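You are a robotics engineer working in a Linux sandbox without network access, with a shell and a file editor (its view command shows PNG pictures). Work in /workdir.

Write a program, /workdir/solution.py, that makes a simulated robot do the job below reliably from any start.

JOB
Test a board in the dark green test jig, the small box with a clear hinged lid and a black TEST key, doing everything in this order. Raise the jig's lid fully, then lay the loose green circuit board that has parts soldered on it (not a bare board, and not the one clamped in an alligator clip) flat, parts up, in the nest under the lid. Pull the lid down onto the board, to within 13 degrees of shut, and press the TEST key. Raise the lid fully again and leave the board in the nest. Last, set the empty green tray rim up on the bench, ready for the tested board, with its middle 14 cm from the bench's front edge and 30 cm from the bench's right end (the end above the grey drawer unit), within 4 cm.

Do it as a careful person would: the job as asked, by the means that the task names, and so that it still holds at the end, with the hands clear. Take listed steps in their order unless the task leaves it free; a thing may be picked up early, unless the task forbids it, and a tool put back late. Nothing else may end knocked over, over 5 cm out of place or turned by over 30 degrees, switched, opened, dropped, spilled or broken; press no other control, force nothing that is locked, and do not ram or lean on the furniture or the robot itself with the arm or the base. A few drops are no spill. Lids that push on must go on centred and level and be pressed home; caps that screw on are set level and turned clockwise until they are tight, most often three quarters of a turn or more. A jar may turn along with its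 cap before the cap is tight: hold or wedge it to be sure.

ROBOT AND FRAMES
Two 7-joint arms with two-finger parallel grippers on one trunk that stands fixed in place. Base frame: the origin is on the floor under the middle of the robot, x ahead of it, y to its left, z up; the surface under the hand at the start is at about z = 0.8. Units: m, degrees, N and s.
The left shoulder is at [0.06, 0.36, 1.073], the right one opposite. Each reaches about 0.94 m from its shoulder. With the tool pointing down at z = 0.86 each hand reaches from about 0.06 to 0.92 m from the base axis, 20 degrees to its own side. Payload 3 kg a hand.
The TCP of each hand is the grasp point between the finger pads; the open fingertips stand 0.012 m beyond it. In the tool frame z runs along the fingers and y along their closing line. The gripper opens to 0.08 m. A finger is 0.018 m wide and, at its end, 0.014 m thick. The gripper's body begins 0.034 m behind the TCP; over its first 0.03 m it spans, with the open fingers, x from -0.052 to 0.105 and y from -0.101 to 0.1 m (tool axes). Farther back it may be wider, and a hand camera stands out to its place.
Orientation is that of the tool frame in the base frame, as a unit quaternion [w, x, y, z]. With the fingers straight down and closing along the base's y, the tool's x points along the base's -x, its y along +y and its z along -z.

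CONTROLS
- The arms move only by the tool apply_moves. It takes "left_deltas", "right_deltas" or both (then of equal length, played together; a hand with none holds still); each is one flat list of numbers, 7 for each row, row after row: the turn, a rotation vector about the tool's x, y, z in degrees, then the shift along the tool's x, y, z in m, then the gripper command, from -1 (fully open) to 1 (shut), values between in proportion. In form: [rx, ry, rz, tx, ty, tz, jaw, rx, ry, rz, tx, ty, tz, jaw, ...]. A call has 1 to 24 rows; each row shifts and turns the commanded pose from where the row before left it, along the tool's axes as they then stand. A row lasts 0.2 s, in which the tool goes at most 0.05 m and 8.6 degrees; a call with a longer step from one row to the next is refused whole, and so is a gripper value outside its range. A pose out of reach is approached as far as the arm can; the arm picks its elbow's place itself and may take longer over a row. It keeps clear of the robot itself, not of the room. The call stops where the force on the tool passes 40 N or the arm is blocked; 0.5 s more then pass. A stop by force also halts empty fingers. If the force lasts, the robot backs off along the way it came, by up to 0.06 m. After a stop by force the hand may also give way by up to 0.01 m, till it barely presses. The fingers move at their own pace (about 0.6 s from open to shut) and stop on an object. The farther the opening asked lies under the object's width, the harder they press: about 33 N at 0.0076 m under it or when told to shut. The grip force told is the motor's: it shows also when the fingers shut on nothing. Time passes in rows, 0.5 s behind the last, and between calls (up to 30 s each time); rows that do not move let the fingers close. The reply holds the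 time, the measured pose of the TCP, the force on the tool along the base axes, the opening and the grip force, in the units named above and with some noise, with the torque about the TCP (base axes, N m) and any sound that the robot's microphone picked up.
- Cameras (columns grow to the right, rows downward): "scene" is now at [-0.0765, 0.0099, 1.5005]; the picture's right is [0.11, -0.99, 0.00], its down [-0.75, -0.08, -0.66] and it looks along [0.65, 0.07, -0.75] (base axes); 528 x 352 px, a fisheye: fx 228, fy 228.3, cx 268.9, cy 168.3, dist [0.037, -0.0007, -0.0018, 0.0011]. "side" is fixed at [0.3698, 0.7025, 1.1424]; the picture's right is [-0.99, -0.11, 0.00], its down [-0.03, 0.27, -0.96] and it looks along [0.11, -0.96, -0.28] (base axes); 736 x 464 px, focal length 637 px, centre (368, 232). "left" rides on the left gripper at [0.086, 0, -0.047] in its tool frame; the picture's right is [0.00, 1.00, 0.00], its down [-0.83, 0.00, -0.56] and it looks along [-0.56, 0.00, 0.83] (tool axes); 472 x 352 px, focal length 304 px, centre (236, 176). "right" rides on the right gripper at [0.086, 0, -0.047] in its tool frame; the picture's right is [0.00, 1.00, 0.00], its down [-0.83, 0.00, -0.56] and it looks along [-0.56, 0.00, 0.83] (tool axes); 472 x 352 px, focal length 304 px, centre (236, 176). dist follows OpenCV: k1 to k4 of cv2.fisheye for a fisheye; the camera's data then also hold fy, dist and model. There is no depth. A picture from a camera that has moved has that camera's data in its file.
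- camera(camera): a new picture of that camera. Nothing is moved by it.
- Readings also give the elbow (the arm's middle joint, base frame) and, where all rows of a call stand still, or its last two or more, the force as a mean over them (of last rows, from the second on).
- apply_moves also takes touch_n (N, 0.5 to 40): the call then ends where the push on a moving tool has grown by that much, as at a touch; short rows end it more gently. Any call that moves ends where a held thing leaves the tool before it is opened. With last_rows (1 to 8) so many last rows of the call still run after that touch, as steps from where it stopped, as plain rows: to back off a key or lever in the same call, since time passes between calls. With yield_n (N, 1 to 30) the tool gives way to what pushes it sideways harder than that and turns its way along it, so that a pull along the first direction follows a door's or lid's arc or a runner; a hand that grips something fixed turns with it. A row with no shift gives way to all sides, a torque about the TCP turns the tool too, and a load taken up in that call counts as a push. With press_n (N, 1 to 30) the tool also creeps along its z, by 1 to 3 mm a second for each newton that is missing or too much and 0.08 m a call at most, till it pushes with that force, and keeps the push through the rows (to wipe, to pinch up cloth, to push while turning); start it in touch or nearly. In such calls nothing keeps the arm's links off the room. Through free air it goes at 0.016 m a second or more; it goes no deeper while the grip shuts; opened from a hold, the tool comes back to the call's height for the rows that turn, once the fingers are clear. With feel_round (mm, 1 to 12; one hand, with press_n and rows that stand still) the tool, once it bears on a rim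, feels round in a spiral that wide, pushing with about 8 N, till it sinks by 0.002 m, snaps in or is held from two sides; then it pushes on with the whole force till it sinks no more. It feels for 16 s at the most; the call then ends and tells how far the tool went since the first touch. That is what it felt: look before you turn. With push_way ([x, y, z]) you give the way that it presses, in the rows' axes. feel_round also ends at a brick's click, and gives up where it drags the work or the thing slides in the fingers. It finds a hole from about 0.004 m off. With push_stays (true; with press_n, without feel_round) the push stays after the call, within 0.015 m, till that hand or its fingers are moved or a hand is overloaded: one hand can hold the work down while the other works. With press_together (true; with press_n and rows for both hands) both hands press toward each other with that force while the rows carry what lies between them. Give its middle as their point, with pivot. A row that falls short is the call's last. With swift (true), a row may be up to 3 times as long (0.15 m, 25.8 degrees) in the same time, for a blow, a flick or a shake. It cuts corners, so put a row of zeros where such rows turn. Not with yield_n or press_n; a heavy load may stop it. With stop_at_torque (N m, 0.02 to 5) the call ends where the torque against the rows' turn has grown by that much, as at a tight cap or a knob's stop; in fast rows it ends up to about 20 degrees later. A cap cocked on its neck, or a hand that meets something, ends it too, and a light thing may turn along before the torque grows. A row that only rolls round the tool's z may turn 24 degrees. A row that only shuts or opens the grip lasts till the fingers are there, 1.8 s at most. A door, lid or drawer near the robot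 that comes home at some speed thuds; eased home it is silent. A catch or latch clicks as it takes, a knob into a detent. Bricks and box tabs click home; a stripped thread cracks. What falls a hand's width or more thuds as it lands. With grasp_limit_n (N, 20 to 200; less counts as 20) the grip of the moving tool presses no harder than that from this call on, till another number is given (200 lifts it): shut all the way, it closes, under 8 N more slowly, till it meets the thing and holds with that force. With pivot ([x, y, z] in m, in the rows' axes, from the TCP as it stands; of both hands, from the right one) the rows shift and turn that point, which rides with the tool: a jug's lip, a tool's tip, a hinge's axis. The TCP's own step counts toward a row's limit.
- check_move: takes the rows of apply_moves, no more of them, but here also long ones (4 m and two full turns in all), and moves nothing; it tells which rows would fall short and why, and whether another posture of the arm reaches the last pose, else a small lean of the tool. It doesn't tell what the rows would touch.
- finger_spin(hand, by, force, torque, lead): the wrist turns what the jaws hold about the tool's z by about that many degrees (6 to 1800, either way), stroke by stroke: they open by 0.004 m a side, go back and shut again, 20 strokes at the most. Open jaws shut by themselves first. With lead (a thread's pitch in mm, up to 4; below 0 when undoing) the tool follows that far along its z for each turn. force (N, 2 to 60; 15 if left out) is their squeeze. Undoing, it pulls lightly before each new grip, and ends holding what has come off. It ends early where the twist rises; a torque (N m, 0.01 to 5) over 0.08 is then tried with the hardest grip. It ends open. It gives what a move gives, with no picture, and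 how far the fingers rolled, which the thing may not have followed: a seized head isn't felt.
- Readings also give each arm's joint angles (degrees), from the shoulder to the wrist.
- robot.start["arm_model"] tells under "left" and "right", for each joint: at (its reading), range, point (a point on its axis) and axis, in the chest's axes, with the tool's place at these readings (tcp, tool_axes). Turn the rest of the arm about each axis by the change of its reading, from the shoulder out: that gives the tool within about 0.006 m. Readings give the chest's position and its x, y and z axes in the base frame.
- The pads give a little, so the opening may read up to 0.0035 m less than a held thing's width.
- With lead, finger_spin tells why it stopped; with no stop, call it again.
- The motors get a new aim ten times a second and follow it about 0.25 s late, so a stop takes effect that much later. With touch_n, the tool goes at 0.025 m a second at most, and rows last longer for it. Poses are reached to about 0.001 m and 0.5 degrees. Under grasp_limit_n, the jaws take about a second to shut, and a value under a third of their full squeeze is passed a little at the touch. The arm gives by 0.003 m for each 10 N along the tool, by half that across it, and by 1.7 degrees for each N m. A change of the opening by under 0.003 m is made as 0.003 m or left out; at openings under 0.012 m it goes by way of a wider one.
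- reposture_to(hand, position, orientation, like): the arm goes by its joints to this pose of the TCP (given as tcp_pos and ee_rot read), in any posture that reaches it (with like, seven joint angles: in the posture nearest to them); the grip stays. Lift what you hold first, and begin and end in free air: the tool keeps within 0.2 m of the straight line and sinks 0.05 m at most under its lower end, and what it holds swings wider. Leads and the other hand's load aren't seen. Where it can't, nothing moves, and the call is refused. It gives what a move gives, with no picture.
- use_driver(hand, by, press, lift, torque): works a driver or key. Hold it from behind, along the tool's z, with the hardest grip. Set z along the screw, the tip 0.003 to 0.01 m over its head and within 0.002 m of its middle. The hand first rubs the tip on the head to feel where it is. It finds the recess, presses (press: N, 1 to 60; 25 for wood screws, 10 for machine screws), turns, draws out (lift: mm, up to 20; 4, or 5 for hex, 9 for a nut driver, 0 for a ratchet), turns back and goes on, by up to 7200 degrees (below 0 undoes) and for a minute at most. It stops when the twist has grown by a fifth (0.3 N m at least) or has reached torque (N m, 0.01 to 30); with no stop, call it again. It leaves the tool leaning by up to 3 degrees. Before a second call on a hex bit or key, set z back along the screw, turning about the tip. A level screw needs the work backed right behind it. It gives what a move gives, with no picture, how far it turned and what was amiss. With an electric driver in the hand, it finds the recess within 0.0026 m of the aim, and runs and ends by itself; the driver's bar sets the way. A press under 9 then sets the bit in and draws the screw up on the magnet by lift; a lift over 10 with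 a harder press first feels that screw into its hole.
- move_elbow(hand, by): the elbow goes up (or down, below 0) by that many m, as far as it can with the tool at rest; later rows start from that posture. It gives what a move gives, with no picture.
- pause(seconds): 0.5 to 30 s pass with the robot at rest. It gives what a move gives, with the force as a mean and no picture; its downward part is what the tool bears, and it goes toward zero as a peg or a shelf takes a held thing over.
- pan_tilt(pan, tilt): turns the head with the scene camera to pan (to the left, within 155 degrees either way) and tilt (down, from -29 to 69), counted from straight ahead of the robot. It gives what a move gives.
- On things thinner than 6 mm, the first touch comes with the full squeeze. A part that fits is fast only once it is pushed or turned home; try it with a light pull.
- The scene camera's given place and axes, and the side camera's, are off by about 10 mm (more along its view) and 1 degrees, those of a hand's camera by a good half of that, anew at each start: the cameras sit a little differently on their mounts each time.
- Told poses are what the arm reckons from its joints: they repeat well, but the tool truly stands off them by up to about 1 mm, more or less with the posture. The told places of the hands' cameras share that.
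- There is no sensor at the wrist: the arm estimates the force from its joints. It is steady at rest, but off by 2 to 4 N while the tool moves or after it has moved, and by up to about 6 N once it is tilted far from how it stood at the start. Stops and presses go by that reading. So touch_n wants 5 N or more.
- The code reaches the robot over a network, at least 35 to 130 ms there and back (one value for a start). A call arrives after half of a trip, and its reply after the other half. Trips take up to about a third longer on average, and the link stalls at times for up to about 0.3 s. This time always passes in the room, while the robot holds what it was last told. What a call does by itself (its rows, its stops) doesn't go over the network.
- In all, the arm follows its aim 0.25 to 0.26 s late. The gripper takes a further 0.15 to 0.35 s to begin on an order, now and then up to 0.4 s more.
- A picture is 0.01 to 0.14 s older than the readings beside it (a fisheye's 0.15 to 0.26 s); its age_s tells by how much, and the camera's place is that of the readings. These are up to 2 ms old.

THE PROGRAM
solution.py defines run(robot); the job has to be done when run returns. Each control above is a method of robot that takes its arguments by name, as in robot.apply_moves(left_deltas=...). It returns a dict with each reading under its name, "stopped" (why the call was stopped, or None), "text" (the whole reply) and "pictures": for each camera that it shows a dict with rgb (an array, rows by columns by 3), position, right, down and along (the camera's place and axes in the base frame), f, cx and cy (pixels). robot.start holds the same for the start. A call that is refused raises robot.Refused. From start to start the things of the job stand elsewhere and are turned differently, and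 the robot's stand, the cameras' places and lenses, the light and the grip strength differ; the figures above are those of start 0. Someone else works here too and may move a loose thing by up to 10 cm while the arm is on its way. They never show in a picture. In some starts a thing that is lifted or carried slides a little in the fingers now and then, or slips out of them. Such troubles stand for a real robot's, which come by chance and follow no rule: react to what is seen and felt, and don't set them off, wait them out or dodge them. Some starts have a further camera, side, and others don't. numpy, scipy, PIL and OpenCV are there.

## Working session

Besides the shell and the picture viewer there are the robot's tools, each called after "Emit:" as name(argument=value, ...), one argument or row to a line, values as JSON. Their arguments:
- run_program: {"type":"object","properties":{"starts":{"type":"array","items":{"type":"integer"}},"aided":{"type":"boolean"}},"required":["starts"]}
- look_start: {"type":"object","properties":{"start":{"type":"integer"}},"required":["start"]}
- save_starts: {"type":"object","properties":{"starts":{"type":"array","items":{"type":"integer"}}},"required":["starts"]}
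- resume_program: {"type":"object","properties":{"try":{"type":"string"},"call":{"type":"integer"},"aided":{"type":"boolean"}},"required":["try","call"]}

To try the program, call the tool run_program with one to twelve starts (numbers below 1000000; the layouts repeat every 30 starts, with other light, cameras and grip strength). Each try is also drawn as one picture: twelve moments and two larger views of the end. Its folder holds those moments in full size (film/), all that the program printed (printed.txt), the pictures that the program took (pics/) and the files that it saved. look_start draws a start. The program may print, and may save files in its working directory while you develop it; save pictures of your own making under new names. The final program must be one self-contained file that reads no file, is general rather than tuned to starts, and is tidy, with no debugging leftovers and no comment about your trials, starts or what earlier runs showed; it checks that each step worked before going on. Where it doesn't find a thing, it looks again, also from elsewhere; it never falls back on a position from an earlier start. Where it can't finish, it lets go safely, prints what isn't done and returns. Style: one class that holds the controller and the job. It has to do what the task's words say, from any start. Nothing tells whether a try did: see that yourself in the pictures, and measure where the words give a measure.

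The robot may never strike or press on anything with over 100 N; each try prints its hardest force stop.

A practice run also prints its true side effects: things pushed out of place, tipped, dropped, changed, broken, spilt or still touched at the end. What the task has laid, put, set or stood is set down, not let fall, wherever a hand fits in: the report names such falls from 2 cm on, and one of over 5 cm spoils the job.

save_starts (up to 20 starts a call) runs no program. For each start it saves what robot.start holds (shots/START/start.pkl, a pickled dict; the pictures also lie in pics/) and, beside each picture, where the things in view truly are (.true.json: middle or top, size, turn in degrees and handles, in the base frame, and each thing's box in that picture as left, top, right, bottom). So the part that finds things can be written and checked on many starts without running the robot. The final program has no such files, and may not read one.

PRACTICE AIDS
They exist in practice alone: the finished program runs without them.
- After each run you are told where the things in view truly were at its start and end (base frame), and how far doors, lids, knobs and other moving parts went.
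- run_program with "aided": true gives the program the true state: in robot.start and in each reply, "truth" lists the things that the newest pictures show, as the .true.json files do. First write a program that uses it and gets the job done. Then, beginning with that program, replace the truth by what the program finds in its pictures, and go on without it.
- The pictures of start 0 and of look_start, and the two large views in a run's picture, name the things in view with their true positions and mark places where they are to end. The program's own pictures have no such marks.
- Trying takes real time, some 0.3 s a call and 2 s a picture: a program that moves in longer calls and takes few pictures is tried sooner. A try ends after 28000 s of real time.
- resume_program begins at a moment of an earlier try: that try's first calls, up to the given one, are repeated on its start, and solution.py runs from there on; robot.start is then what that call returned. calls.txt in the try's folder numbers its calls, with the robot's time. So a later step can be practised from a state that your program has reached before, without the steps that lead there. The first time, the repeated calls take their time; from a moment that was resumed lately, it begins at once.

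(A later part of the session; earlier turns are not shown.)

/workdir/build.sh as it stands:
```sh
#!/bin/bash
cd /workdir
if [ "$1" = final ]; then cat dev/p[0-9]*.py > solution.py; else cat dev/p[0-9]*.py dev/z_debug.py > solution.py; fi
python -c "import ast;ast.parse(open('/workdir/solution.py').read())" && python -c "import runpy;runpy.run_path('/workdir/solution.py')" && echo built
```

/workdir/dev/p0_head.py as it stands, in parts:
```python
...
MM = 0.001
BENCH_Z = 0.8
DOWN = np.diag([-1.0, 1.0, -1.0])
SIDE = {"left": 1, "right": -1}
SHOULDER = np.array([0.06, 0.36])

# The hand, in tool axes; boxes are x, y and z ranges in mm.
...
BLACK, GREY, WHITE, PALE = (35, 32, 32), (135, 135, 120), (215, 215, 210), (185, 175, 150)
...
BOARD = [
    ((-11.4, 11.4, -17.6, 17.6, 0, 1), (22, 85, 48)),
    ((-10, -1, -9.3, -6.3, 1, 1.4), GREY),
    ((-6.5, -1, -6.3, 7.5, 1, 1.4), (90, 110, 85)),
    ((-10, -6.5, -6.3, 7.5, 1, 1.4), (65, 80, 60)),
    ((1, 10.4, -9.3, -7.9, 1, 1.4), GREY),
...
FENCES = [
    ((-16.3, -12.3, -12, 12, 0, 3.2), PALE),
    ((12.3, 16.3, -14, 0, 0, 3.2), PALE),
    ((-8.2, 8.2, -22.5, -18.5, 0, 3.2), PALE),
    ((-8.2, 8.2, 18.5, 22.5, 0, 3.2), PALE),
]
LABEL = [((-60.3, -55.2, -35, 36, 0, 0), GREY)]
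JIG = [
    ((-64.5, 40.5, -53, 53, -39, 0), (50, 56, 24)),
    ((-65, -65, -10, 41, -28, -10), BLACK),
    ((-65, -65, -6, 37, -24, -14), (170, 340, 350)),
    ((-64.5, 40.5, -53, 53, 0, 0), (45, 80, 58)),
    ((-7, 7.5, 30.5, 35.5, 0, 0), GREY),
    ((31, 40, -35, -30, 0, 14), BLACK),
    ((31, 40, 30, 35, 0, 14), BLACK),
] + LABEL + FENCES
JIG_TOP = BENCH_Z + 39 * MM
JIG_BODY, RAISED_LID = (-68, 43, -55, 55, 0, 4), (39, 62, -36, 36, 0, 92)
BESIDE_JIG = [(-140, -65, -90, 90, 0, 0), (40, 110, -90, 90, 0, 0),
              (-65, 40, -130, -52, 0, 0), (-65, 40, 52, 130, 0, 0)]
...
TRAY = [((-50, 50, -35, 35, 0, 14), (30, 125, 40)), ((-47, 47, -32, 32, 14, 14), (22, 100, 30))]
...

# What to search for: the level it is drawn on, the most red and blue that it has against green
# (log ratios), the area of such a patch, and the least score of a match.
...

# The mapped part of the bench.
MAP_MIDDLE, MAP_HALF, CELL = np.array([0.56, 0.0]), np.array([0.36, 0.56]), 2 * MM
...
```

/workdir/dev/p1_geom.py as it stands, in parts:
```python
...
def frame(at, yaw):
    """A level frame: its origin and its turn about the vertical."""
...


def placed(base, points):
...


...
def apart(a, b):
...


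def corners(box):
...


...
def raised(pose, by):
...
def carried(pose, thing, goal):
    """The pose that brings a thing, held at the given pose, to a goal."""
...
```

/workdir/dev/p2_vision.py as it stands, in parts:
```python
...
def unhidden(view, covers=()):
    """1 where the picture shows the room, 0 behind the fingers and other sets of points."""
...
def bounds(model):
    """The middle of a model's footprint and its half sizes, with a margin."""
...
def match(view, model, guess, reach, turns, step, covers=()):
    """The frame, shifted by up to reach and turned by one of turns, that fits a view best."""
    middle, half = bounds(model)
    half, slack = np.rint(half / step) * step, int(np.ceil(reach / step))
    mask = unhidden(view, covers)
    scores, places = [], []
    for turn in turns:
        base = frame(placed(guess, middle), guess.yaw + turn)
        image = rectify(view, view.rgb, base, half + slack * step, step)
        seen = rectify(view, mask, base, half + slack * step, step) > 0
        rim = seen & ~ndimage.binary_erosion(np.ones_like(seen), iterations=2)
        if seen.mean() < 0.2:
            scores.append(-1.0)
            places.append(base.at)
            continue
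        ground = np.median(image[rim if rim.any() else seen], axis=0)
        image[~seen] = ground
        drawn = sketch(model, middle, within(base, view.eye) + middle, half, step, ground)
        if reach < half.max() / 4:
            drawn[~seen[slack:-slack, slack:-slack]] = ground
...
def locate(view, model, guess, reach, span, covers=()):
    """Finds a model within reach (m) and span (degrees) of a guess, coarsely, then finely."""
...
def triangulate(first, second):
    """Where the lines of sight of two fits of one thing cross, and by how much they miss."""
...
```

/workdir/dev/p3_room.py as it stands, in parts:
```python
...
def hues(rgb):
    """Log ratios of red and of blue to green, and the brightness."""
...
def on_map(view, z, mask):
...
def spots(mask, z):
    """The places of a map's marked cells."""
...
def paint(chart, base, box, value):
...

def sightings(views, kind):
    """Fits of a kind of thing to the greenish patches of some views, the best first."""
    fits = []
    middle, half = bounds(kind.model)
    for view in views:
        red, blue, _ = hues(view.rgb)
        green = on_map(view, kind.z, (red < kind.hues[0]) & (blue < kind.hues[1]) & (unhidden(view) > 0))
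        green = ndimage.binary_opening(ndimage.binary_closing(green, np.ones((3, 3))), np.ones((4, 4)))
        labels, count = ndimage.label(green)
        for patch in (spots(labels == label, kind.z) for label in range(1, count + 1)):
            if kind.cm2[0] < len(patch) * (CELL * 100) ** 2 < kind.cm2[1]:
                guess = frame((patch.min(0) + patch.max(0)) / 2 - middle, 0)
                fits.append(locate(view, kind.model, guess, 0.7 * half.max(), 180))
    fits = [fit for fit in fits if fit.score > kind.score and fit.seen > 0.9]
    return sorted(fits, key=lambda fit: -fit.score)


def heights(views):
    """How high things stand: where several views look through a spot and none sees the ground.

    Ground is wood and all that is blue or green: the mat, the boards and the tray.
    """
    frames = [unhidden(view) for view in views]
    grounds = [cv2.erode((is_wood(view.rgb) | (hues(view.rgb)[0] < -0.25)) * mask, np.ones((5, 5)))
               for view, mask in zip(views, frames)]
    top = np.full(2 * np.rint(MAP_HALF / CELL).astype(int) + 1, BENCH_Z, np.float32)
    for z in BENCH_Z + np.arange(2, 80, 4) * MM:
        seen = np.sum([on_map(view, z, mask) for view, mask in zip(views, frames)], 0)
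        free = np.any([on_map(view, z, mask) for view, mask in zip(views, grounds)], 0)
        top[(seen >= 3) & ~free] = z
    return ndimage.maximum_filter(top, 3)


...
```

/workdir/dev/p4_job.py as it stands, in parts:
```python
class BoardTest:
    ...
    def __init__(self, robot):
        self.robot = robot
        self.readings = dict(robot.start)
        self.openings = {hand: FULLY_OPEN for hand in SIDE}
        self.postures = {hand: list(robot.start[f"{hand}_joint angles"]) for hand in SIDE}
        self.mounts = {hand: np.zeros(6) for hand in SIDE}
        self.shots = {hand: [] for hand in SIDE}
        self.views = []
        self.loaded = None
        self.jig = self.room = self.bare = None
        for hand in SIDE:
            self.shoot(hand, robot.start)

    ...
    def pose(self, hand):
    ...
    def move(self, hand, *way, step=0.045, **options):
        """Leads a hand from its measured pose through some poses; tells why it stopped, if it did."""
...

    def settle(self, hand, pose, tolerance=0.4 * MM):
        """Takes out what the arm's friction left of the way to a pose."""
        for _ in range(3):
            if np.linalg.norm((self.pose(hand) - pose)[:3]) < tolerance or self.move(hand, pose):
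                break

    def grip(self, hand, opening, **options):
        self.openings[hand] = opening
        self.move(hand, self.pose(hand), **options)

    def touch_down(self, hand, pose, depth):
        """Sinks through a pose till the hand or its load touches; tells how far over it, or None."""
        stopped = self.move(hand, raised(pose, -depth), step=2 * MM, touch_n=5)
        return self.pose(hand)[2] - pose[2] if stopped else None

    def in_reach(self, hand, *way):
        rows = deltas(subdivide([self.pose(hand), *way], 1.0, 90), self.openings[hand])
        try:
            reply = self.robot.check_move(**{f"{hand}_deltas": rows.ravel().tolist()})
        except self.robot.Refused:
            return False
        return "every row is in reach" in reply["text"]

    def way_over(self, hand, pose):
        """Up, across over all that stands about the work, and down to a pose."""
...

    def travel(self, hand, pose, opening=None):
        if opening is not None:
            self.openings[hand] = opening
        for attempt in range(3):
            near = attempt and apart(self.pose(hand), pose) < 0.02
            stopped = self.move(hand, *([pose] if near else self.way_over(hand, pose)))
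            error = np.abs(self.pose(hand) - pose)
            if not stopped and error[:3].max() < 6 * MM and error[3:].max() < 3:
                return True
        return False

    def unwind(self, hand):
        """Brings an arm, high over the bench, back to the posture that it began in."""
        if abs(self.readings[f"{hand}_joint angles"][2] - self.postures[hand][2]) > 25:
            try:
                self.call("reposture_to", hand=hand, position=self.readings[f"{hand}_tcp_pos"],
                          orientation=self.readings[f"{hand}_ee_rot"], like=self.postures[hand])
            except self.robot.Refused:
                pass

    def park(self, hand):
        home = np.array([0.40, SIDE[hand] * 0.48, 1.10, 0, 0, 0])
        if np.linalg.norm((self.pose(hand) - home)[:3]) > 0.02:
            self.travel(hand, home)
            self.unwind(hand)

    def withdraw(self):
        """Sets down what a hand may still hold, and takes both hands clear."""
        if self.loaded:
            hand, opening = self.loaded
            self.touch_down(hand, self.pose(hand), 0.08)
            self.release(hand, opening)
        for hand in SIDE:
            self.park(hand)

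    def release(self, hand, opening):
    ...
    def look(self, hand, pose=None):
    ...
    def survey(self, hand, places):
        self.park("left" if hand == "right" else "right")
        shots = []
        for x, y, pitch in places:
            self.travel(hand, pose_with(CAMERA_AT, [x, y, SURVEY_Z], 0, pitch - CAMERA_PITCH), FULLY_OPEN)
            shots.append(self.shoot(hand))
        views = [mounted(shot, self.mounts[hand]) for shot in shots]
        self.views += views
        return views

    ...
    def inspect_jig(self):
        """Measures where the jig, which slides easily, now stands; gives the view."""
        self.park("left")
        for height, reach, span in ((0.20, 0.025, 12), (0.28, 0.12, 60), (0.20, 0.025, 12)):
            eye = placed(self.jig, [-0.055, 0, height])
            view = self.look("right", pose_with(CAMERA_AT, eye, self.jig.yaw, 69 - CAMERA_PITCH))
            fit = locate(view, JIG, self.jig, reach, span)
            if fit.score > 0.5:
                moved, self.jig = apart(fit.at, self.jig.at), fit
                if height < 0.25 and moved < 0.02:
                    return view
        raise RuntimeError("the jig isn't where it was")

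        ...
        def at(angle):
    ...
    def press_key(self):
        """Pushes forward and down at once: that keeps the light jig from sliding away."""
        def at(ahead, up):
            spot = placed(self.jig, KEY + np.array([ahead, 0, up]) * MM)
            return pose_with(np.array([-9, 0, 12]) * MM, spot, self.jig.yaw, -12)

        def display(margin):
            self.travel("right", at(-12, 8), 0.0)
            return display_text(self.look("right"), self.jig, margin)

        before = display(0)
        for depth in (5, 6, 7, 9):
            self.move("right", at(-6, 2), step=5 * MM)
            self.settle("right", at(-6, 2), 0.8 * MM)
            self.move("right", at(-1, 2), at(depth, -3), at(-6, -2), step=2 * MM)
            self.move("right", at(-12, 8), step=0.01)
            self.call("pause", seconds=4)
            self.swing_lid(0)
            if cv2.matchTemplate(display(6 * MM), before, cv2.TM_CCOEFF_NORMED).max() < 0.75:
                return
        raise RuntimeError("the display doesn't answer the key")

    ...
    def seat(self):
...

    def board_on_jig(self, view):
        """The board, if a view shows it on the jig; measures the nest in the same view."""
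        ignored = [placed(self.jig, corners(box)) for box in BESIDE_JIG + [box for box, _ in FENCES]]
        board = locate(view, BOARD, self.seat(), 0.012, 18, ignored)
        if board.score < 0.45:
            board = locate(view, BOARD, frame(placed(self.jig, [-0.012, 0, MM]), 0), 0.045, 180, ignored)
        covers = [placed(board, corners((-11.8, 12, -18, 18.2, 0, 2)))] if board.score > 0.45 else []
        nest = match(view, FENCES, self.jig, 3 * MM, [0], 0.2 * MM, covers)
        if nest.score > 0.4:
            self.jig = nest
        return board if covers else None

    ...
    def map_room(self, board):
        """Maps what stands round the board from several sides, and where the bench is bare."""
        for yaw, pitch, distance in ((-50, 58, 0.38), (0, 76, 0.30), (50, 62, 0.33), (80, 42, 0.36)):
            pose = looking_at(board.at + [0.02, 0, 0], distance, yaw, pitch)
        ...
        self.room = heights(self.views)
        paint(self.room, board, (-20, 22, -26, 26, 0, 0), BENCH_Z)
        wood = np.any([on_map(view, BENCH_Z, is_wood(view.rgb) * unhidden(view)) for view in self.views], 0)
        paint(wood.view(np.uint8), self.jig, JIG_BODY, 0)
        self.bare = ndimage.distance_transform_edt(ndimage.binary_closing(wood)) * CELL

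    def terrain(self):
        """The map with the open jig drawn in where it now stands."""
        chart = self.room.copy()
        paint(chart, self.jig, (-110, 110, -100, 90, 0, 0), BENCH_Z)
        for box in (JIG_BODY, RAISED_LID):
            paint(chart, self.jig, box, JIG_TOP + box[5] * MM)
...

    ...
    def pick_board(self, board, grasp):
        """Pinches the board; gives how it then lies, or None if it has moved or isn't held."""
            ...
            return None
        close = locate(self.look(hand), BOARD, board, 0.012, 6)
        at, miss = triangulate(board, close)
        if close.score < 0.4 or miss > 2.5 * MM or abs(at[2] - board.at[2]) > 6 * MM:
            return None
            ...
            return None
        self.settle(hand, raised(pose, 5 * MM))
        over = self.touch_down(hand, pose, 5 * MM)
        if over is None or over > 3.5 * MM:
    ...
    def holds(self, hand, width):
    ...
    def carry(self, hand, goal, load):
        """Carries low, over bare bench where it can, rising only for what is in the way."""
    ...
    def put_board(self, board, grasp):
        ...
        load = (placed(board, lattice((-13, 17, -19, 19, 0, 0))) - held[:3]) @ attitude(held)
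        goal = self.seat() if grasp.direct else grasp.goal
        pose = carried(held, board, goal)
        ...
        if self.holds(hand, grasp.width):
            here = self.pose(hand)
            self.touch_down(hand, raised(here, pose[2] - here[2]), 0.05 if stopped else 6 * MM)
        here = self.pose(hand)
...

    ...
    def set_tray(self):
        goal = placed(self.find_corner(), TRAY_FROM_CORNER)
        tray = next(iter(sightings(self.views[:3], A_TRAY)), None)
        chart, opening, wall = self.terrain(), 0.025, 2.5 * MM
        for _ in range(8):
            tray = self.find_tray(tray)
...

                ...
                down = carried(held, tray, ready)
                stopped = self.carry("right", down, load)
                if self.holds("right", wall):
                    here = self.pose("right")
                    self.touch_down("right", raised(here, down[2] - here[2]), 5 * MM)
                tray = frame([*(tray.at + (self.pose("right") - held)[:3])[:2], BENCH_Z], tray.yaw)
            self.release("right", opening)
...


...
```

```bash
cd /workdir; python - <<'E'
def sub(p,*pairs):
    s=open(p).read()
    for a,b in pairs:
        if isinstance(a,tuple): a=s[s.index(a[0]):s.index(a[1],s.index(a[0]))]
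        assert a in s,a
        s=s.replace(a,b)
    open(p,'w').write(s)
open('dev/ed.py','w').write('''def sub(p,*pairs):
    p='/workdir/dev/'+{0:'p0_head',1:'p1_geom',2:'p2_vision',3:'p3_room',4:'p4_job'}.get(p,p)+'.py'
    s=open(p).read()
    for a,b in pairs:
        if isinstance(a,tuple): a=s[s.index(a[0]):s.index(a[1],s.index(a[0]))]
        assert a in s,a
        s=s.replace(a,b)
    open(p,'w').write(s)
''')
from dev.ed import sub
sub(0,('LABEL = [((-60.3, -55.2, -35, 36, 0, 0), GREY)]\n',''),
 ('''    ((-7, 7.5, 30.5''','''    ((-60.3, -55.2, -35, 36, 0, 0), GREY),
    ((-7, 7.5, 30.5'''),('] + LABEL + FENCES','] + FENCES'),
 ('JIG_BODY, RAISED_LID = (-68, 43, -55, 55, 0, 4), (39, 62, -36, 36, 0, 92)',
  'OPEN_JIG = [(-67, 43, -55, 55, 0, 0), (-18, 18, -24, 24, 0, 3), (39, 62, -36, 36, 0, 92)]'),
 ('SIDE = {"left": 1, "right": -1}\n','SIDE = {"left": 1, "right": -1}\nOTHER = {"left": "right", "right": "left"}\n'),
 (('# What to search for','# The mapped part'),'''# What to search for: the level it is drawn on, limits to its red and blue against its green
# (log ratios), the area of such a patch, and the least score of a match.
A_JIG = SimpleNamespace(model=JIG, z=JIG_TOP, reds=(-0.15, -0.03), blue=1, cm2=(10, 250), score=0.55)
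A_BOARD = SimpleNamespace(model=BOARD, z=BENCH_Z + 2 * MM, reds=(-0.15, 0, 0.12), blue=-0.05,
                          cm2=(2, 16), score=0.5)
A_TRAY = SimpleNamespace(model=TRAY, z=BENCH_Z, reds=(-0.15,), blue=-0.05, cm2=(30, 130), score=0.65)

'''))
sub(3,(('def sightings(','def heights'),'''def patches(view, kind):
    """The middles of a view's greenish patches that may be a kind of thing."""
    red, blue, _ = hues(view.rgb)
    middles = []
    for limit in kind.reds:
        green = on_map(view, kind.z, (red < limit) & (blue < kind.blue) & (unhidden(view) > 0))
        green = ndimage.binary_opening(ndimage.binary_closing(green, np.ones((3, 3))), np.ones((4, 4)))
        labels = ndimage.label(green)[0]
        for label, area in enumerate(np.bincount(labels.ravel()) * (CELL * 100) ** 2):
            if label and kind.cm2[0] < area < kind.cm2[1]:
                patch = spots(labels == label, kind.z)
                middle = (patch.min(0) + patch.max(0)) / 2
                if all(apart(middle, other) > 8 * MM for other in middles):
                    middles.append(middle)
    return middles


def sightings(views, kind):
    """Good fits of a kind of thing in some views, the best first."""
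    middle, half = bounds(kind.model)
    fits = [locate(view, kind.model, frame(patch - middle, 0), 0.7 * half.max(), 180)
            for view in views for patch in patches(view, kind)]
    fits = [fit for fit in fits if fit.score > kind.score and fit.seen > 0.9]
    return sorted(fits, key=lambda fit: -fit.score)


'''))
sub(2,('''        rim = seen & ~ndimage.binary_erosion(np.ones_like(seen), iterations=2)
''','''        rim = seen.copy()
        rim[slack + 2:-slack - 2, slack + 2:-slack - 2] = False
'''))
sub(4,(('    def settle(','    def grip('),'''    def settle(self, hand, pose, tolerance=0.5 * MM):
        """Takes out, sideways, what the arm's friction left of the way to a pose."""
        for _ in range(8):
            here = self.pose(hand)
            error = (pose - here) * [1, 1, 0, 1, 0, 0]
            if apart(pose, here) < tolerance and abs(error[3]) < 0.7 or self.move(hand, here + 0.7 * error):
                break

'''),
(('    def touch_down(','    def in_reach('),'''    def touch_down(self, hand, z, depth):
        """Sinks past a height till the hand or its load touches; tells how far over it, or None."""
        here = self.pose(hand)
        stopped = self.move(hand, raised(here, z - depth - here[2]), step=2 * MM, touch_n=5)
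        return self.pose(hand)[2] - z if stopped else None

'''),
('''    def in_reach(self, hand, *way):
''','''    def in_reach(self, hand, *way):
        self.park(OTHER[hand])
'''),
(('    def travel(','    def unwind('),'''    def fly(self, hand, pose):
        """Goes to a pose over the work; tells whether it got there."""
        for attempt in range(3):
            near = attempt and apart(self.pose(hand), pose) < 0.02
            stopped = self.move(hand, *([pose] if near else self.way_over(hand, pose)))
            error = np.abs(self.pose(hand) - pose)
            if not stopped and error[:3].max() < 6 * MM and error[3:].max() < 3:
                return True
        return False

    def travel(self, hand, pose, opening):
        """Clears the other hand away, then goes to a pose with the fingers at an opening."""
        self.park(OTHER[hand])
        self.openings[hand] = opening
        return self.fly(hand, pose)

'''),
('            self.travel(hand, home)\n','            self.fly(hand, home)\n'),
('self.touch_down(hand, self.pose(hand), 0.08)','self.touch_down(hand, self.pose(hand)[2], 0.08)'),
('''        self.park("left" if hand == "right" else "right")
        shots = []''','        shots = []'),
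('''        self.park("left")
''',''),
('''            self.park("left" if hand == "right" else "right")
''',''),
('self.travel("right", at(-12, 8), 0.0)','self.travel("right", at(-10, 18), 0.0)'),
('''            self.move("right", at(-1, 2), at(depth, -3), at(-6, -2), step=2 * MM)
            self.move("right", at(-12, 8), step=0.01)
''','''            self.move("right", at(-1, 2), at(depth, -3), step=2 * MM)
            self.move("right", at(-10, -2), at(-12, 8), step=8 * MM)
'''),
('''        ignored = [placed(self.jig, corners(box)) for box in BESIDE_JIG + [box for box, _ in FENCES]]
''','''        ignored = self.fences() + [placed(self.jig, corners(box)) for box in BESIDE_JIG]
'''),
('''    def board_on_jig(''','''    def fences(self):
        return [placed(self.jig, corners(box)) for box, _ in FENCES]

    def board_on_jig('''),
('''        paint(self.room, board, (-20, 22, -26, 26, 0, 0), BENCH_Z)
''','''        paint(self.room, board, (-20, 22, -26, 26, 0, 0), BENCH_Z)
        self.tray = next(iter(sightings(self.views, A_TRAY)), None)
        if self.tray:
            paint(self.room, self.tray, (-65, 65, -50, 50, 0, 0), BENCH_Z)
'''),
('self.jig = self.room = self.bare = None','self.jig = self.tray = self.room = self.bare = None'),
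('self.jig, JIG_BODY, 0)','self.jig, OPEN_JIG[0], 0)'),
('for box in (JIG_BODY, RAISED_LID):','for box in OPEN_JIG:'),
('close = locate(self.look(hand), BOARD, board, 0.012, 6)','close = locate(self.look(hand), BOARD, board, 8 * MM, 6, self.fences())'),
('close.score < 0.4 or miss','close.score < 0.35 or miss'),
('''        self.settle(hand, raised(pose, 5 * MM))
        over = self.touch_down(hand, pose, 5 * MM)''','''        self.settle(hand, pose)
        over = self.touch_down(hand, pose[2], 5 * MM)'''),
(('        goal = self.seat() if grasp.direct else grasp.goal','        here = self.pose(hand)\n        self.release('),'''        pose = carried(held, board, grasp.goal)
        stopped = self.carry(hand, raised(pose, 8 * MM), load)
        if not stopped and not self.move(hand, raised(pose, 4 * MM), step=4 * MM, touch_n=8):
            self.settle(hand, pose, 0.3 * MM if grasp.direct else 2 * MM)
        if self.holds(hand, grasp.width):
            self.touch_down(hand, pose[2], 0.05 if stopped else 6 * MM)
'''),
('''        tray = next(iter(sightings(self.views[:3], A_TRAY)), None)
        chart, opening, wall = self.terrain(), 0.025, 2.5 * MM
''','''        tray, chart, opening, wall = self.tray, self.terrain(), 0.025, 2.5 * MM
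'''),
('''                stopped = self.carry("right", down, load)
                if self.holds("right", wall):
                    here = self.pose("right")
                    self.touch_down("right", raised(here, down[2] - here[2]), 5 * MM)
''','''                self.carry("right", down, load)
                if self.holds("right", wall):
                    self.touch_down("right", down[2], 5 * MM)
'''),
)
E
cat > c11.py <<'E'
from dev.util import *
g=lib(); globals().update(g)
import time
V=views('013_start6',g); W=views('013_start0',g)
f=lambda x:(*np.round(x.at,4).tolist(),round(x.yaw,1),round(x.score,2),round(float(x.seen),2))
for v,b in ((V[15],frame([.6404,.2507,.802],0)),(V[17],frame([.6404,.2507,.802],0)),(W[32],frame([.6467,-.1607,.841],.7)),(W[29],frame([.5926,-.1593,.84],.4))):
    print(f(locate(v,BOARD,b,.008,6,[placed(v.jig,corners(x)) for x,_ in FENCES])))
A_BOARD.score=.3;A_JIG.score=.3;A_TRAY.score=.3
for r in ('013_start0','013_start3','013_start6','013_start8','012_start1'):
    V=views(r,g); t=time.time()
    f=lambda F:[(*np.round(x.at[:2],3).tolist(),round(x.yaw),round(x.score,2)) for x in F]
    print(r,f(sightings(V[7:10],A_BOARD)),round(time.time()-t,1));t=time.time()
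    print('   ',f(sightings(V[2:5],A_JIG)),round(time.time()-t,1))
    print('   ',f(sightings(V[2:5],A_TRAY)))
E
python c11.py; ./build.sh
```

```text
(0.6409, 0.2513, 0.802, 0.4, 0.63, 1.0)
(0.64, 0.2498, 0.802, 0.1, 0.79, 1.0)
(0.6467, -0.1607, 0.841, 0.1, 0.31, 0.76)
(0.5926, -0.159, 0.84, 0.3, 0.5, 1.0)
013_start0 [(0.639, 0.147, -1, 0.66), (0.638, 0.147, -1, 0.6), (0.673, 0.351, 7, 0.37), (0.652, 0.365, 5, 0.35)] 6.3
    [(0.642, -0.159, 0, 0.66), (0.642, -0.16, 0, 0.65), (0.642, -0.16, 0, 0.65), (0.641, -0.158, 0, 0.61), (0.641, -0.158, 0, 0.61), (0.621, -0.157, 0, 0.33), (0.472, -0.119, -78, 0.33), (0.477, -0.134, -83, 0.31)] 5.0
    [(0.461, -0.118, -78, 0.81), (0.461, -0.117, 102, 0.81), (0.461, -0.117, 102, 0.8), (0.612, -0.164, -90, 0.33), (0.612, -0.155, 91, 0.33)]
013_start3 [(0.641, 0.25, 0, 0.71), (0.643, 0.251, -1, 0.68), (0.642, 0.252, 0, 0.68), (0.654, 0.488, 7, 0.4), (0.843, 0.099, 176, 0.35), (0.581, 0.449, 177, 0.33)] 4.5
    [(0.647, -0.058, 0, 0.68), (0.647, -0.058, 0, 0.56), (0.647, -0.058, 0, 0.55), (0.647, -0.057, 0, 0.54), (0.437, -0.012, -169, 0.32)] 3.3
    [(0.45, 0.018, -169, 0.79)]
013_start6 [(0.64, 0.251, -1, 0.72), (0.639, 0.252, 0, 0.69), (0.641, 0.251, -1, 0.67), (0.652, 0.487, 3, 0.37), (0.844, 0.165, 94, 0.33), (0.58, 0.45, 179, 0.33), (0.581, 0.449, 177, 0.32), (0.839, 0.105, 180, 0.31)] 5.5
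    [(0.648, -0.059, 0, 0.71), (0.649, -0.058, 1, 0.64), (0.65, -0.059, 0, 0.57), (0.65, -0.059, 0, 0.57), (0.445, 0.057, -52, 0.31)] 2.8
    [(0.437, 0.068, 112, 0.78), (0.619, -0.061, -89, 0.35)]
013_start8 [(0.692, 0.148, -1, 0.7), (0.693, 0.148, -1, 0.68), (0.634, 0.345, 180, 0.4), (0.627, 0.347, 179, 0.37), (0.732, 0.351, 0, 0.31)] 6.4
    [(0.696, -0.159, 0, 0.62), (0.696, -0.159, 0, 0.62), (0.674, -0.159, 0, 0.38), (0.51, -0.023, 23, 0.34), (0.497, -0.067, -158, 0.33), (0.506, -0.08, -153, 0.31)] 4.1
    [(0.511, -0.041, -157, 0.82), (0.511, -0.041, 23, 0.81), (0.511, -0.04, -157, 0.72), (0.666, -0.154, -89, 0.31)]
012_start1 [(0.691, 0.201, 0, 0.72), (0.691, 0.202, 0, 0.72), (0.691, 0.201, 0, 0.71), (0.674, 0.506, -174, 0.41), (0.718, -0.007, -176, 0.34), (0.631, 0.4, -180, 0.33), (0.739, 0.413, -1, 0.32), (0.631, 0.4, -177, 0.3)] 4.7
    [(0.697, -0.111, 0, 0.62), (0.675, -0.11, 0, 0.44), (0.675, -0.11, 0, 0.44), (0.506, -0.049, -53, 0.38), (0.489, -0.049, -48, 0.33)] 3.0
    [(0.483, -0.049, -54, 0.84), (0.484, -0.05, -54, 0.83), (0.484, -0.05, -53, 0.83)]
built
```

```bash
cd /workdir; python - <<'E'
from dev.ed import sub
sub(4,(('    def pick_board(','        pose = carried(grasp.pose, seen, board)'),'''    def pick_board(self, board, grasp, doubts):
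        """Pinches the board; gives how it then lies, or None if it has moved or isn't held."""
        hand, seen = grasp.hand, board
        self.travel(hand, raised(grasp.pose, 0.09), grasp.opening)
        if self.move(hand, raised(grasp.pose, 0.022), step=0.01, touch_n=12):
            return None
        close = locate(self.look(hand), BOARD, seen, 8 * MM, 6, self.fences())
        at, miss = triangulate(seen, close)
        if close.score > 0.25 and miss < 2.5 * MM and abs(at[2] - seen.at[2]) < 6 * MM:
            board = frame(at, seen.yaw)
        elif doubts:
            return None
'''),
('held = self.pick_board(board, grasp)','held = self.pick_board(board, grasp, len(failed) < 2)'))
E
./build.sh
```

```text
built
```

Emit:
run_program(
  starts=[0,2,4,5,7,9],
  aided=true,
)

```text
start 0: the program ran to its end; ended at 230 s after 144 calls; force stops 0; side effects: none; picture: runs/014_start0/film.png
truly, at the start (base frame, m): test jig lid middle [0.645, -0.16, 0.851], turned to -0.0 degrees (shut 0.0, open 100.0); finished circuit board middle [0.64, 0.15, 0.805], turned -90.0 degrees; test jig nest top [0.646, -0.16, 0.841], turned -90.0 degrees; test key middle [0.58, -0.195, 0.822], slid to -0.0 (shut 0.0, open 0.002); green pass tray middle [0.465, -0.118, 0.807], turned -78.0 degrees; workbench middle [0.75, 0.35, 0.4], turned -90.0 degrees; alligator clip lever middle [0.676, 0.238, 0.863], turned to -0.1 degrees (shut 0.0, open 22.0); reflow hot plate middle [0.66, 0.03, 0.836], turned -90.0 degrees; alligator clip middle [0.684, 0.238, 0.86], turned to 0.0 degrees (shut 0.0, open 90.0); board test jig cord middle [0.635, -0.314, 0.818]; hot plate switch middle [0.592, -0.008, 0.83], turned to -12.0 degrees (shut -12.0,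 open 12.0); board test jig plug middle [0.635, -0.438, 0.838], turned -180.0 degrees; board test jig middle [0.635, -0.16, 0.827], turned -90.0 degrees; helping hands bar middle [0.706, 0.298, 0.867], turned to 0.0 degrees (shut 0.0, open 35.0); antistatic brush middle [0.568, 0.035, 0.808], turned -90.0 degrees; soldering iron middle [0.627, 0.409, 0.939], turned 4.0 degrees
truly, at the end (base frame, m): test jig lid middle [0.69, -0.16, 0.887], turned to 100.0 degrees (shut 0.0, open 100.0); finished circuit board middle [0.648, -0.161, 0.843], turned -89.0 degrees; test jig nest top [0.647, -0.16, 0.841], turned -89.0 degrees; test key middle [0.582, -0.197, 0.822], slid to -0.0 (shut 0.0, open 0.002); green pass tray middle [0.437, -0.197, 0.807], turned -78.0 degrees; workbench middle [0.75, 0.35, 0.4], turned -90.0 degrees; soldering iron middle [0.627, 0.409, 0.939], turned 4.0 degrees; iron rest middle [0.657, 0.452, 0.899], turned -90.0 degrees; board test jig plug middle [0.635, -0.438, 0.838], turned 180.0 degrees; iron cord middle [0.636, 0.686, 0.851]; board test jig cord middle [0.636, -0.315, 0.817]; tweezers arm middle [0.619, 0.284, 0.807], turned to -0.0 degrees (shut 0.0, open 2.0); tweezers middle [0.617, 0.285, 0.804], turned -90.0 degrees; helping hands bar middle [0.706, 0.298, 0.867], turned to 0.0 degrees (shut 0.0, open 35.0); solder paste syringe middle [0.65, 0.272, 0.815], turned -90.0 degrees; reflow hot plate plug middle [0.745, -0.438, 0.838], turned 180.0 degrees
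truly, parts that move: test jig lid turns from 0 (shut) to 100 (open) degrees: -0 at the start, -0 to 100 on the way, 100 at the end; test key slides from 0 (shut) to 2 (open) mm: -0 at the start, -0 to 1.5 on the way, -0 at the end; alligator clip lever turns from 0 (shut) to 22 (open) degrees: -0.1 at the start, -0.1 to -0.1 on the way, -0.1 at the end; alligator clip turns from 0 (shut) to 90 (open) degrees: 0 at the start, 0 to 0 on the way, 0 at the end; hot plate switch turns from -12 (shut) to 12 (open) degrees: -12 at the start, -12 to -12 on the way, -12 at the end; helping hands bar turns from 0 (shut) to 35 (open) degrees: 0 at the start, 0 to 0 on the way, 0 at the end; alligator clip lever turns from -3 (shut) to 22 (open) degrees: -0.2 at the start, -0.2 to -0.2 on the way, -0.2 at the end; cleaner start key slides from 0 (shut) to 2 (open) mm: -0 at the start, -0 to -0 on the way, -0 at the end
The board is tested and lies in the open jig; the tray stands ready.

start 2: the program ran to its end; ended at 284 s after 178 calls; force stops 0; side effects: none; picture: runs/014_start2/film.png
truly, at the start (base frame, m): test jig lid middle [0.645, -0.06, 0.851], turned to -0.0 degrees (shut 0.0, open 100.0); finished circuit board middle [0.64, 0.25, 0.805], turned -90.0 degrees; test jig nest top [0.646, -0.06, 0.841], turned -90.0 degrees; test key middle [0.58, -0.095, 0.822], slid to -0.0 (shut 0.0, open 0.002); green pass tray middle [0.47, 0.017, 0.807], turned 178.0 degrees; workbench middle [0.75, 0.45, 0.4], turned -90.0 degrees; reflow hot plate middle [0.66, 0.13, 0.836], turned -90.0 degrees; hot plate switch middle [0.592, 0.092, 0.83], turned to -12.0 degrees (shut -12.0, open 12.0); alligator clip lever middle [0.676, 0.338,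 0.863], turned to -0.1 degrees (shut 0.0, open 22.0); alligator clip middle [0.684, 0.338, 0.86], turned to 0.0 degrees (shut 0.0, open 90.0); antistatic brush middle [0.568, 0.135, 0.808], turned -90.0 degrees; helping hands bar middle [0.706, 0.398, 0.867], turned to 0.0 degrees (shut 0.0, open 35.0); cleaner lid middle [0.894, 0.1, 0.899], turned to -0.0 degrees (shut 0.0, open 105.0); cleaner start key middle [0.825, 0.055, 0.822], slid to -0.0 (shut 0.0, open 0.002); cleaner tank middle [0.89, 0.1, 0.87], turned -90.0 degrees; solder paste syringe middle [0.65, 0.372, 0.815], turned -90.0 degrees
truly, at the end (base frame, m): test jig lid middle [0.69, -0.056, 0.887], turned to 99.3 degrees (shut 0.0, open 100.0); finished circuit board middle [0.649, -0.057, 0.843], turned -89.0 degrees; test jig nest top [0.648, -0.057, 0.841], turned -89.0 degrees; test key middle [0.583, -0.093, 0.822], slid to -0.0 (shut 0.0, open 0.002); green pass tray middle [0.438, -0.1, 0.807], turned 177.0 degrees; workbench middle [0.75, 0.45, 0.4], turned -90.0 degrees; soldering iron middle [0.627, 0.508, 0.939], turned 4.0 degrees; prototype circuit board middle [0.633, 0.454, 0.851], turned -88.0 degrees; alligator clip lever middle [0.657, 0.451, 0.858], turned to -0.2 degrees (shut -3.0, open 22.0); iron rest middle [0.657, 0.552, 0.899], turned -90.0 degrees; alligator clip middle [0.671, 0.451, 0.855], turned to -0.0 degrees (shut 0.0, open 90.0); board test jig plug middle [0.635, -0.338, 0.838], turned 180.0 degrees; tweezers arm middle [0.619, 0.384, 0.807], turned to -0.0 degrees (shut 0.0, open 2.0); tweezers middle [0.617, 0.385, 0.804], turned -90.0 degrees; syringe plunger middle [0.651, 0.428, 0.817], slid to 0.0 (shut 0.0, open 0.027); alligator clip lever middle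 [0.676, 0.338, 0.863], turned to -0.1 degrees (shut 0.0, open 22.0)
truly, parts that move: test jig lid turns from 0 (shut) to 100 (open) degrees: -0 at the start, -0 to 100 on the way, 99.3 at the end; test key slides from 0 (shut) to 2 (open) mm: -0 at the start, -0 to 1.5 on the way, -0 at the end; hot plate switch turns from -12 (shut) to 12 (open) degrees: -12 at the start, -12 to -12 on the way, -12 at the end; alligator clip lever turns from 0 (shut) to 22 (open) degrees: -0.1 at the start, -0.1 to -0.1 on the way, -0.1 at the end; alligator clip turns from 0 (shut) to 90 (open) degrees: 0 at the start, 0 to 0 on the way, -0 at the end; helping hands bar turns from 0 (shut) to 35 (open) degrees: 0 at the start, 0 to 0 on the way, 0 at the end; cleaner lid turns from 0 (shut) to 105 (open) degrees: -0 at the start, -0 to -0 on the way, -0 at the end; cleaner start key slides from 0 (shut) to 2 (open) mm: -0 at the start, -0 to -0 on the way, -0 at the end
The board is tested and lies in the open jig; the tray stands ready.

start 4: the program ran to its end; ended at 219 s after 132 calls; force stops 0; side effects: none; picture: runs/014_start4/film.png
truly, at the start (base frame, m): test jig lid middle [0.595, -0.11, 0.851], turned to -0.0 degrees (shut 0.0, open 100.0); finished circuit board middle [0.59, 0.2, 0.805], turned -90.0 degrees; test jig nest top [0.596, -0.11, 0.841], turned -90.0 degrees; test key middle [0.53, -0.145, 0.822], slid to -0.0 (shut 0.0, open 0.002); green pass tray middle [0.381, -0.061, 0.807], turned 147.0 degrees; workbench middle [0.7, 0.4, 0.4], turned -90.0 degrees; board test jig plug middle [0.585, -0.388, 0.838], turned 180.0 degrees; board test jig cord middle [0.585, -0.265, 0.818]; hot plate switch middle [0.542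, 0.042, 0.83], turned to -12.0 degrees (shut -12.0, open 12.0); reflow hot plate middle [0.61, 0.08, 0.836], turned -90.0 degrees; antistatic brush middle [0.518, 0.085, 0.808], turned -90.0 degrees; alligator clip lever middle [0.626, 0.288, 0.863], turned to -0.1 degrees (shut 0.0, open 22.0); alligator clip middle [0.634, 0.288, 0.86], turned to 0.0 degrees (shut 0.0, open 90.0); board test jig middle [0.585, -0.11, 0.827], turned -90.0 degrees; reflow hot plate plug middle [0.695, -0.388, 0.838], turned 180.0 degrees; helping hands bar middle [0.656, 0.348, 0.867], turned to 0.0 degrees (shut 0.0, open 35.0)
truly, at the end (base frame, m): test jig lid middle [0.639, -0.111, 0.887], turned to 99.1 degrees (shut 0.0, open 100.0); finished circuit board middle [0.598, -0.112, 0.843], turned -91.0 degrees; test jig nest top [0.597, -0.111, 0.841], turned -90.0 degrees; green pass tray middle [0.392, -0.15, 0.807], turned 147.0 degrees; workbench middle [0.7, 0.4, 0.4], turned -90.0 degrees; soldering iron middle [0.577, 0.458, 0.939], turned 4.0 degrees; prototype circuit board middle [0.583, 0.404, 0.851], turned -88.0 degrees; iron rest middle [0.607, 0.502, 0.899], turned -90.0 degrees; board test jig plug middle [0.585, -0.388, 0.838], turned 180.0 degrees; alligator clip lever middle [0.607, 0.401, 0.858], turned to -0.2 degrees (shut -3.0, open 22.0); bare circuit board middle [0.532, 0.397, 0.803], turned 90.0 degrees; alligator clip middle [0.621, 0.401, 0.855], turned to -0.0 degrees (shut 0.0, open 90.0); syringe plunger middle [0.601, 0.378, 0.817], slid to 0.0 (shut 0.0, open 0.027); tweezers arm middle [0.569, 0.334, 0.807], turned to -0.0 degrees (shut 0.0, open 2.0); helping hands bar middle [0.656, 0.348, 0.867], turned to 0.0 degrees (shut 0.0, open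 35.0); tweezers middle [0.567, 0.335, 0.804], turned -90.0 degrees
truly, parts that move: test jig lid turns from 0 (shut) to 100 (open) degrees: -0 at the start, -0 to 100 on the way, 99.1 at the end; test key slides from 0 (shut) to 2 (open) mm: -0 at the start, -0 to 1.5 on the way, -0 at the end; hot plate switch turns from -12 (shut) to 12 (open) degrees: -12 at the start, -12 to -12 on the way, -12 at the end; alligator clip lever turns from 0 (shut) to 22 (open) degrees: -0.1 at the start, -0.1 to -0.1 on the way, -0.1 at the end; alligator clip turns from 0 (shut) to 90 (open) degrees: 0 at the start, 0 to 0 on the way, -0 at the end; helping hands bar turns from 0 (shut) to 35 (open) degrees: 0 at the start, 0 to 0 on the way, 0 at the end; alligator clip lever turns from -3 (shut) to 22 (open) degrees: -0.2 at the start, -0.2 to -0.2 on the way, -0.2 at the end; syringe plunger slides from 0 (shut) to 27 (open) mm: 0 at the start, 0 to 0 on the way, 0 at the end
The board is tested and lies in the open jig; the tray stands ready.

start 5: the program ran to its end; ended at 244 s after 147 calls; force stops 1, the hardest at 40 N; side effects: none; picture: runs/014_start5/film.png
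truly, at the start (base frame, m): test jig lid middle [0.645, -0.11, 0.851], turned to -0.0 degrees (shut 0.0, open 100.0); finished circuit board middle [0.64, 0.2, 0.805], turned -90.0 degrees; test jig nest top [0.646, -0.11, 0.841], turned -90.0 degrees; test key middle [0.58, -0.145, 0.822], slid to -0.0 (shut 0.0, open 0.002); green pass tray middle [0.467, -0.053, 0.807], turned 45.0 degrees; workbench middle [0.75, 0.4, 0.4], turned -90.0 degrees; board test jig plug middle [0.635, -0.388, 0.838], turned -180.0 degrees; alligator clip lever middle [0.676, 0.288, 0.863], turned to -0.1 degrees (shut 0.0, open 22.0); alligator clip middle [0.684, 0.288, 0.86], turned to 0.0 degrees (shut 0.0, open 90.0); reflow hot plate plug middle [0.745, -0.388, 0.838], turned 180.0 degrees; soldering iron middle [0.627, 0.459, 0.939], turned 4.0 degrees; helping hands bar middle [0.706, 0.348, 0.867], turned to 0.0 degrees (shut 0.0, open 35.0); board test jig cord middle [0.635, -0.264, 0.818]; reflow hot plate middle [0.66, 0.08, 0.836], turned -90.0 degrees; hot plate switch middle [0.592, 0.042, 0.83], turned to -12.0 degrees (shut -12.0, open 12.0); alligator clip lever middle [0.657, 0.401, 0.858], turned to -0.2 degrees (shut -3.0, open 22.0)
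truly, at the end (base frame, m): test jig lid middle [0.693, -0.107, 0.887], turned to 98.4 degrees (shut 0.0, open 100.0); finished circuit board middle [0.652, -0.107, 0.843], turned -88.0 degrees; test jig nest top [0.651, -0.108, 0.841], turned -88.0 degrees; test key middle [0.586, -0.145, 0.822], slid to -0.0 (shut 0.0, open 0.002); green pass tray middle [0.442, -0.146, 0.807], turned 45.0 degrees; workbench middle [0.75, 0.4, 0.4], turned -90.0 degrees; soldering iron middle [0.627, 0.459, 0.939], turned 4.0 degrees; prototype circuit board middle [0.633, 0.404, 0.851], turned -88.0 degrees; iron rest middle [0.657, 0.502, 0.899], turned -90.0 degrees; bare circuit board middle [0.582, 0.397, 0.803], turned 90.0 degrees; board test jig plug middle [0.635, -0.388, 0.838], turned 180.0 degrees; alligator clip lever middle [0.657, 0.401, 0.858], turned to -0.2 degrees (shut -3.0, open 22.0); alligator clip middle [0.671, 0.401, 0.855], turned to -0.0 degrees (shut 0.0, open 90.0); syringe plunger middle [0.651, 0.378, 0.817], slid to 0.0 (shut 0.0, open 0.027); tweezers arm middle [0.619, 0.334, 0.807], turned to -0.0 degrees (shut 0.0, open 2.0); tweezers middle [0.617, 0.335, 0.804], turned -90.0 degrees
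truly, parts that move: test jig lid turns from 0 (shut) to 100 (open) degrees: -0 at the start, -0 to 100 on the way, 98.4 at the end; test key slides from 0 (shut) to 2 (open) mm: -0 at the start, -0 to 1.5 on the way, -0 at the end; alligator clip lever turns from 0 (shut) to 22 (open) degrees: -0.1 at the start, -0.1 to -0.1 on the way, -0.1 at the end; alligator clip turns from 0 (shut) to 90 (open) degrees: 0 at the start, 0 to 0 on the way, -0 at the end; helping hands bar turns from 0 (shut) to 35 (open) degrees: 0 at the start, 0 to 0 on the way, 0 at the end; hot plate switch turns from -12 (shut) to 12 (open) degrees: -12 at the start, -12 to -12 on the way, -12 at the end; alligator clip lever turns from -3 (shut) to 22 (open) degrees: -0.2 at the start, -0.2 to -0.2 on the way, -0.2 at the end; alligator clip lever turns from -3 (shut) to 22 (open) degrees: -0.2 at the start, -0.2 to -0.2 on the way, -0.2 at the end
The board is tested and lies in the open jig; the tray stands ready.

start 7: the program ran to its end; ended at 268 s after 165 calls; force stops 0; side effects: none; picture: runs/014_start7/film.png
truly, at the start (base frame, m): test jig lid middle [0.595, -0.11, 0.851], turned to -0.0 degrees (shut 0.0, open 100.0); finished circuit board middle [0.59, 0.2, 0.805], turned -90.0 degrees; test jig nest top [0.596, -0.11, 0.841], turned -90.0 degrees; test key middle [0.53, -0.145, 0.822], slid to -0.0 (shut 0.0, open 0.002); green pass tray middle [0.408, -0.048, 0.807], turned 92.0 degrees; workbench middle [0.7, 0.4, 0.4], turned -90.0 degrees; board test jig plug middle [0.585, -0.388, 0.838], turned -180.0 degrees; hot plate switch middle [0.542, 0.042, 0.83], turned to -12.0 degrees (shut -12.0, open 12.0); reflow hot plate middle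 [0.61, 0.08, 0.836], turned -90.0 degrees; reflow hot plate plug middle [0.695, -0.388, 0.838], turned 180.0 degrees; board test jig cord middle [0.585, -0.264, 0.818]; antistatic brush middle [0.518, 0.085, 0.808], turned -90.0 degrees; alligator clip lever middle [0.626, 0.288, 0.863], turned to -0.1 degrees (shut 0.0, open 22.0); alligator clip middle [0.634, 0.288, 0.86], turned to 0.0 degrees (shut 0.0, open 90.0); helping hands bar middle [0.656, 0.348, 0.867], turned to 0.0 degrees (shut 0.0, open 35.0); board test jig middle [0.585, -0.11, 0.827], turned -90.0 degrees
truly, at the end (base frame, m): test jig lid middle [0.64, -0.107, 0.887], turned to 100.0 degrees (shut 0.0, open 100.0); finished circuit board middle [0.598, -0.106, 0.844], turned -89.0 degrees; test jig nest top [0.598, -0.108, 0.841], turned -88.0 degrees; green pass tray middle [0.388, -0.145, 0.807], turned 92.0 degrees; workbench middle [0.7, 0.4, 0.4], turned -90.0 degrees; soldering iron middle [0.577, 0.459, 0.939], turned 4.0 degrees; prototype circuit board middle [0.583, 0.404, 0.851], turned -88.0 degrees; iron rest middle [0.607, 0.502, 0.899], turned -90.0 degrees; board test jig plug middle [0.585, -0.388, 0.838], turned 180.0 degrees; bare circuit board middle [0.532, 0.397, 0.803], turned 90.0 degrees; alligator clip middle [0.621, 0.401, 0.855], turned to -0.0 degrees (shut 0.0, open 90.0); syringe plunger middle [0.601, 0.378, 0.817], slid to 0.0 (shut 0.0, open 0.027); tweezers arm middle [0.569, 0.334, 0.807], turned to -0.0 degrees (shut 0.0, open 2.0); helping hands bar middle [0.656, 0.348, 0.867], turned to 0.0 degrees (shut 0.0, open 35.0); tweezers middle [0.567, 0.335, 0.804], turned -90.0 degrees; solder paste syringe middle [0.6, 0.322, 0.815], turned -90.0 degrees
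truly, parts that move: test jig lid turns from 0 (shut) to 100 (open) degrees: -0 at the start, -0 to 100 on the way, 100 at the end; test key slides from 0 (shut) to 2 (open) mm: -0 at the start, -0 to 1.5 on the way, -0 at the end; hot plate switch turns from -12 (shut) to 12 (open) degrees: -12 at the start, -12 to -12 on the way, -12 at the end; alligator clip lever turns from 0 (shut) to 22 (open) degrees: -0.1 at the start, -0.1 to -0.1 on the way, -0.1 at the end; alligator clip turns from 0 (shut) to 90 (open) degrees: 0 at the start, 0 to 0 on the way, -0 at the end; helping hands bar turns from 0 (shut) to 35 (open) degrees: 0 at the start, 0 to 0 on the way, 0 at the end; syringe plunger slides from 0 (shut) to 27 (open) mm: 0 at the start, 0 to 0 on the way, 0 at the end; tweezers arm turns from 0 (shut) to 2 (open) degrees: -0 at the start, -0 to -0 on the way, -0 at the end
The board is tested and lies in the open jig; the tray stands ready.

start 9: the program ran to its end; ended at 402 s after 256 calls; force stops 0; side effects: none; picture: runs/014_start9/film.png
truly, at the start (base frame, m): test jig lid middle [0.595, -0.06, 0.851], turned to -0.0 degrees (shut 0.0, open 100.0); finished circuit board middle [0.59, 0.25, 0.805], turned -90.0 degrees; test jig nest top [0.596, -0.06, 0.841], turned -90.0 degrees; test key middle [0.53, -0.095, 0.822], slid to -0.0 (shut 0.0, open 0.002); green pass tray middle [0.405, 0.039, 0.807], turned -130.0 degrees; workbench middle [0.7, 0.45, 0.4], turned -90.0 degrees; alligator clip lever middle [0.626, 0.338, 0.863], turned to -0.1 degrees (shut 0.0, open 22.0); alligator clip middle [0.634, 0.338, 0.86], turned to 0.0 degrees (shut 0.0, open 90.0); board test jig plug middle [0.585, -0.338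, 0.838], turned 180.0 degrees; board test jig cord middle [0.585, -0.215, 0.818]; helping hands bar middle [0.656, 0.398, 0.867], turned to 0.0 degrees (shut 0.0, open 35.0); reflow hot plate middle [0.61, 0.13, 0.836], turned -90.0 degrees; soldering iron middle [0.577, 0.508, 0.939], turned 4.0 degrees; cleaner lid middle [0.844, 0.1, 0.899], turned to -0.0 degrees (shut 0.0, open 105.0); reflow hot plate plug middle [0.695, -0.338, 0.838], turned 180.0 degrees; alligator clip lever middle [0.607, 0.451, 0.858], turned to -0.2 degrees (shut -3.0, open 22.0)
truly, at the end (base frame, m): test jig lid middle [0.643, -0.063, 0.887], turned to 99.7 degrees (shut 0.0, open 100.0); finished circuit board middle [0.601, -0.062, 0.843], turned -93.0 degrees; test jig nest top [0.601, -0.061, 0.841], turned -93.0 degrees; test key middle [0.533, -0.093, 0.822], slid to -0.0 (shut 0.0, open 0.002); green pass tray middle [0.393, -0.105, 0.807], turned -130.0 degrees; workbench middle [0.7, 0.45, 0.4], turned -90.0 degrees; soldering iron middle [0.577, 0.508, 0.939], turned 4.0 degrees; prototype circuit board middle [0.583, 0.454, 0.851], turned -88.0 degrees; alligator clip lever middle [0.607, 0.451, 0.858], turned to -0.2 degrees (shut -3.0, open 22.0); bare circuit board middle [0.532, 0.447, 0.803], turned 90.0 degrees; iron rest middle [0.607, 0.552, 0.899], turned -90.0 degrees; alligator clip middle [0.621, 0.451, 0.855], turned to -0.0 degrees (shut 0.0, open 90.0); board test jig plug middle [0.585, -0.338, 0.838], turned 180.0 degrees; syringe plunger middle [0.601, 0.428, 0.817], slid to 0.0 (shut 0.0, open 0.027); tweezers arm middle [0.569, 0.384, 0.807], turned to -0.0 degrees (shut 0.0, open 2.0); tweezers middle [0.567, 0.385, 0.804], turned -90.0 degrees
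truly, parts that move: test jig lid turns from 0 (shut) to 100 (open) degrees: -0 at the start, -0 to 100 on the way, 99.7 at the end; test key slides from 0 (shut) to 2 (open) mm: -0 at the start, -0 to 1.5 on the way, -0 at the end; alligator clip lever turns from 0 (shut) to 22 (open) degrees: -0.1 at the start, -0.1 to -0.1 on the way, -0.1 at the end; alligator clip turns from 0 (shut) to 90 (open) degrees: 0 at the start, 0 to 0 on the way, -0 at the end; helping hands bar turns from 0 (shut) to 35 (open) degrees: 0 at the start, 0 to 0 on the way, 0 at the end; cleaner lid turns from 0 (shut) to 105 (open) degrees: -0 at the start, -0 to -0 on the way, -0 at the end; alligator clip lever turns from -3 (shut) to 22 (open) degrees: -0.2 at the start, -0.2 to -0.2 on the way, -0.2 at the end; alligator clip lever turns from -3 (shut) to 22 (open) degrees: -0.2 at the start, -0.2 to -0.2 on the way, -0.2 at the end
The board is tested and lies in the open jig; the tray stands ready.
```

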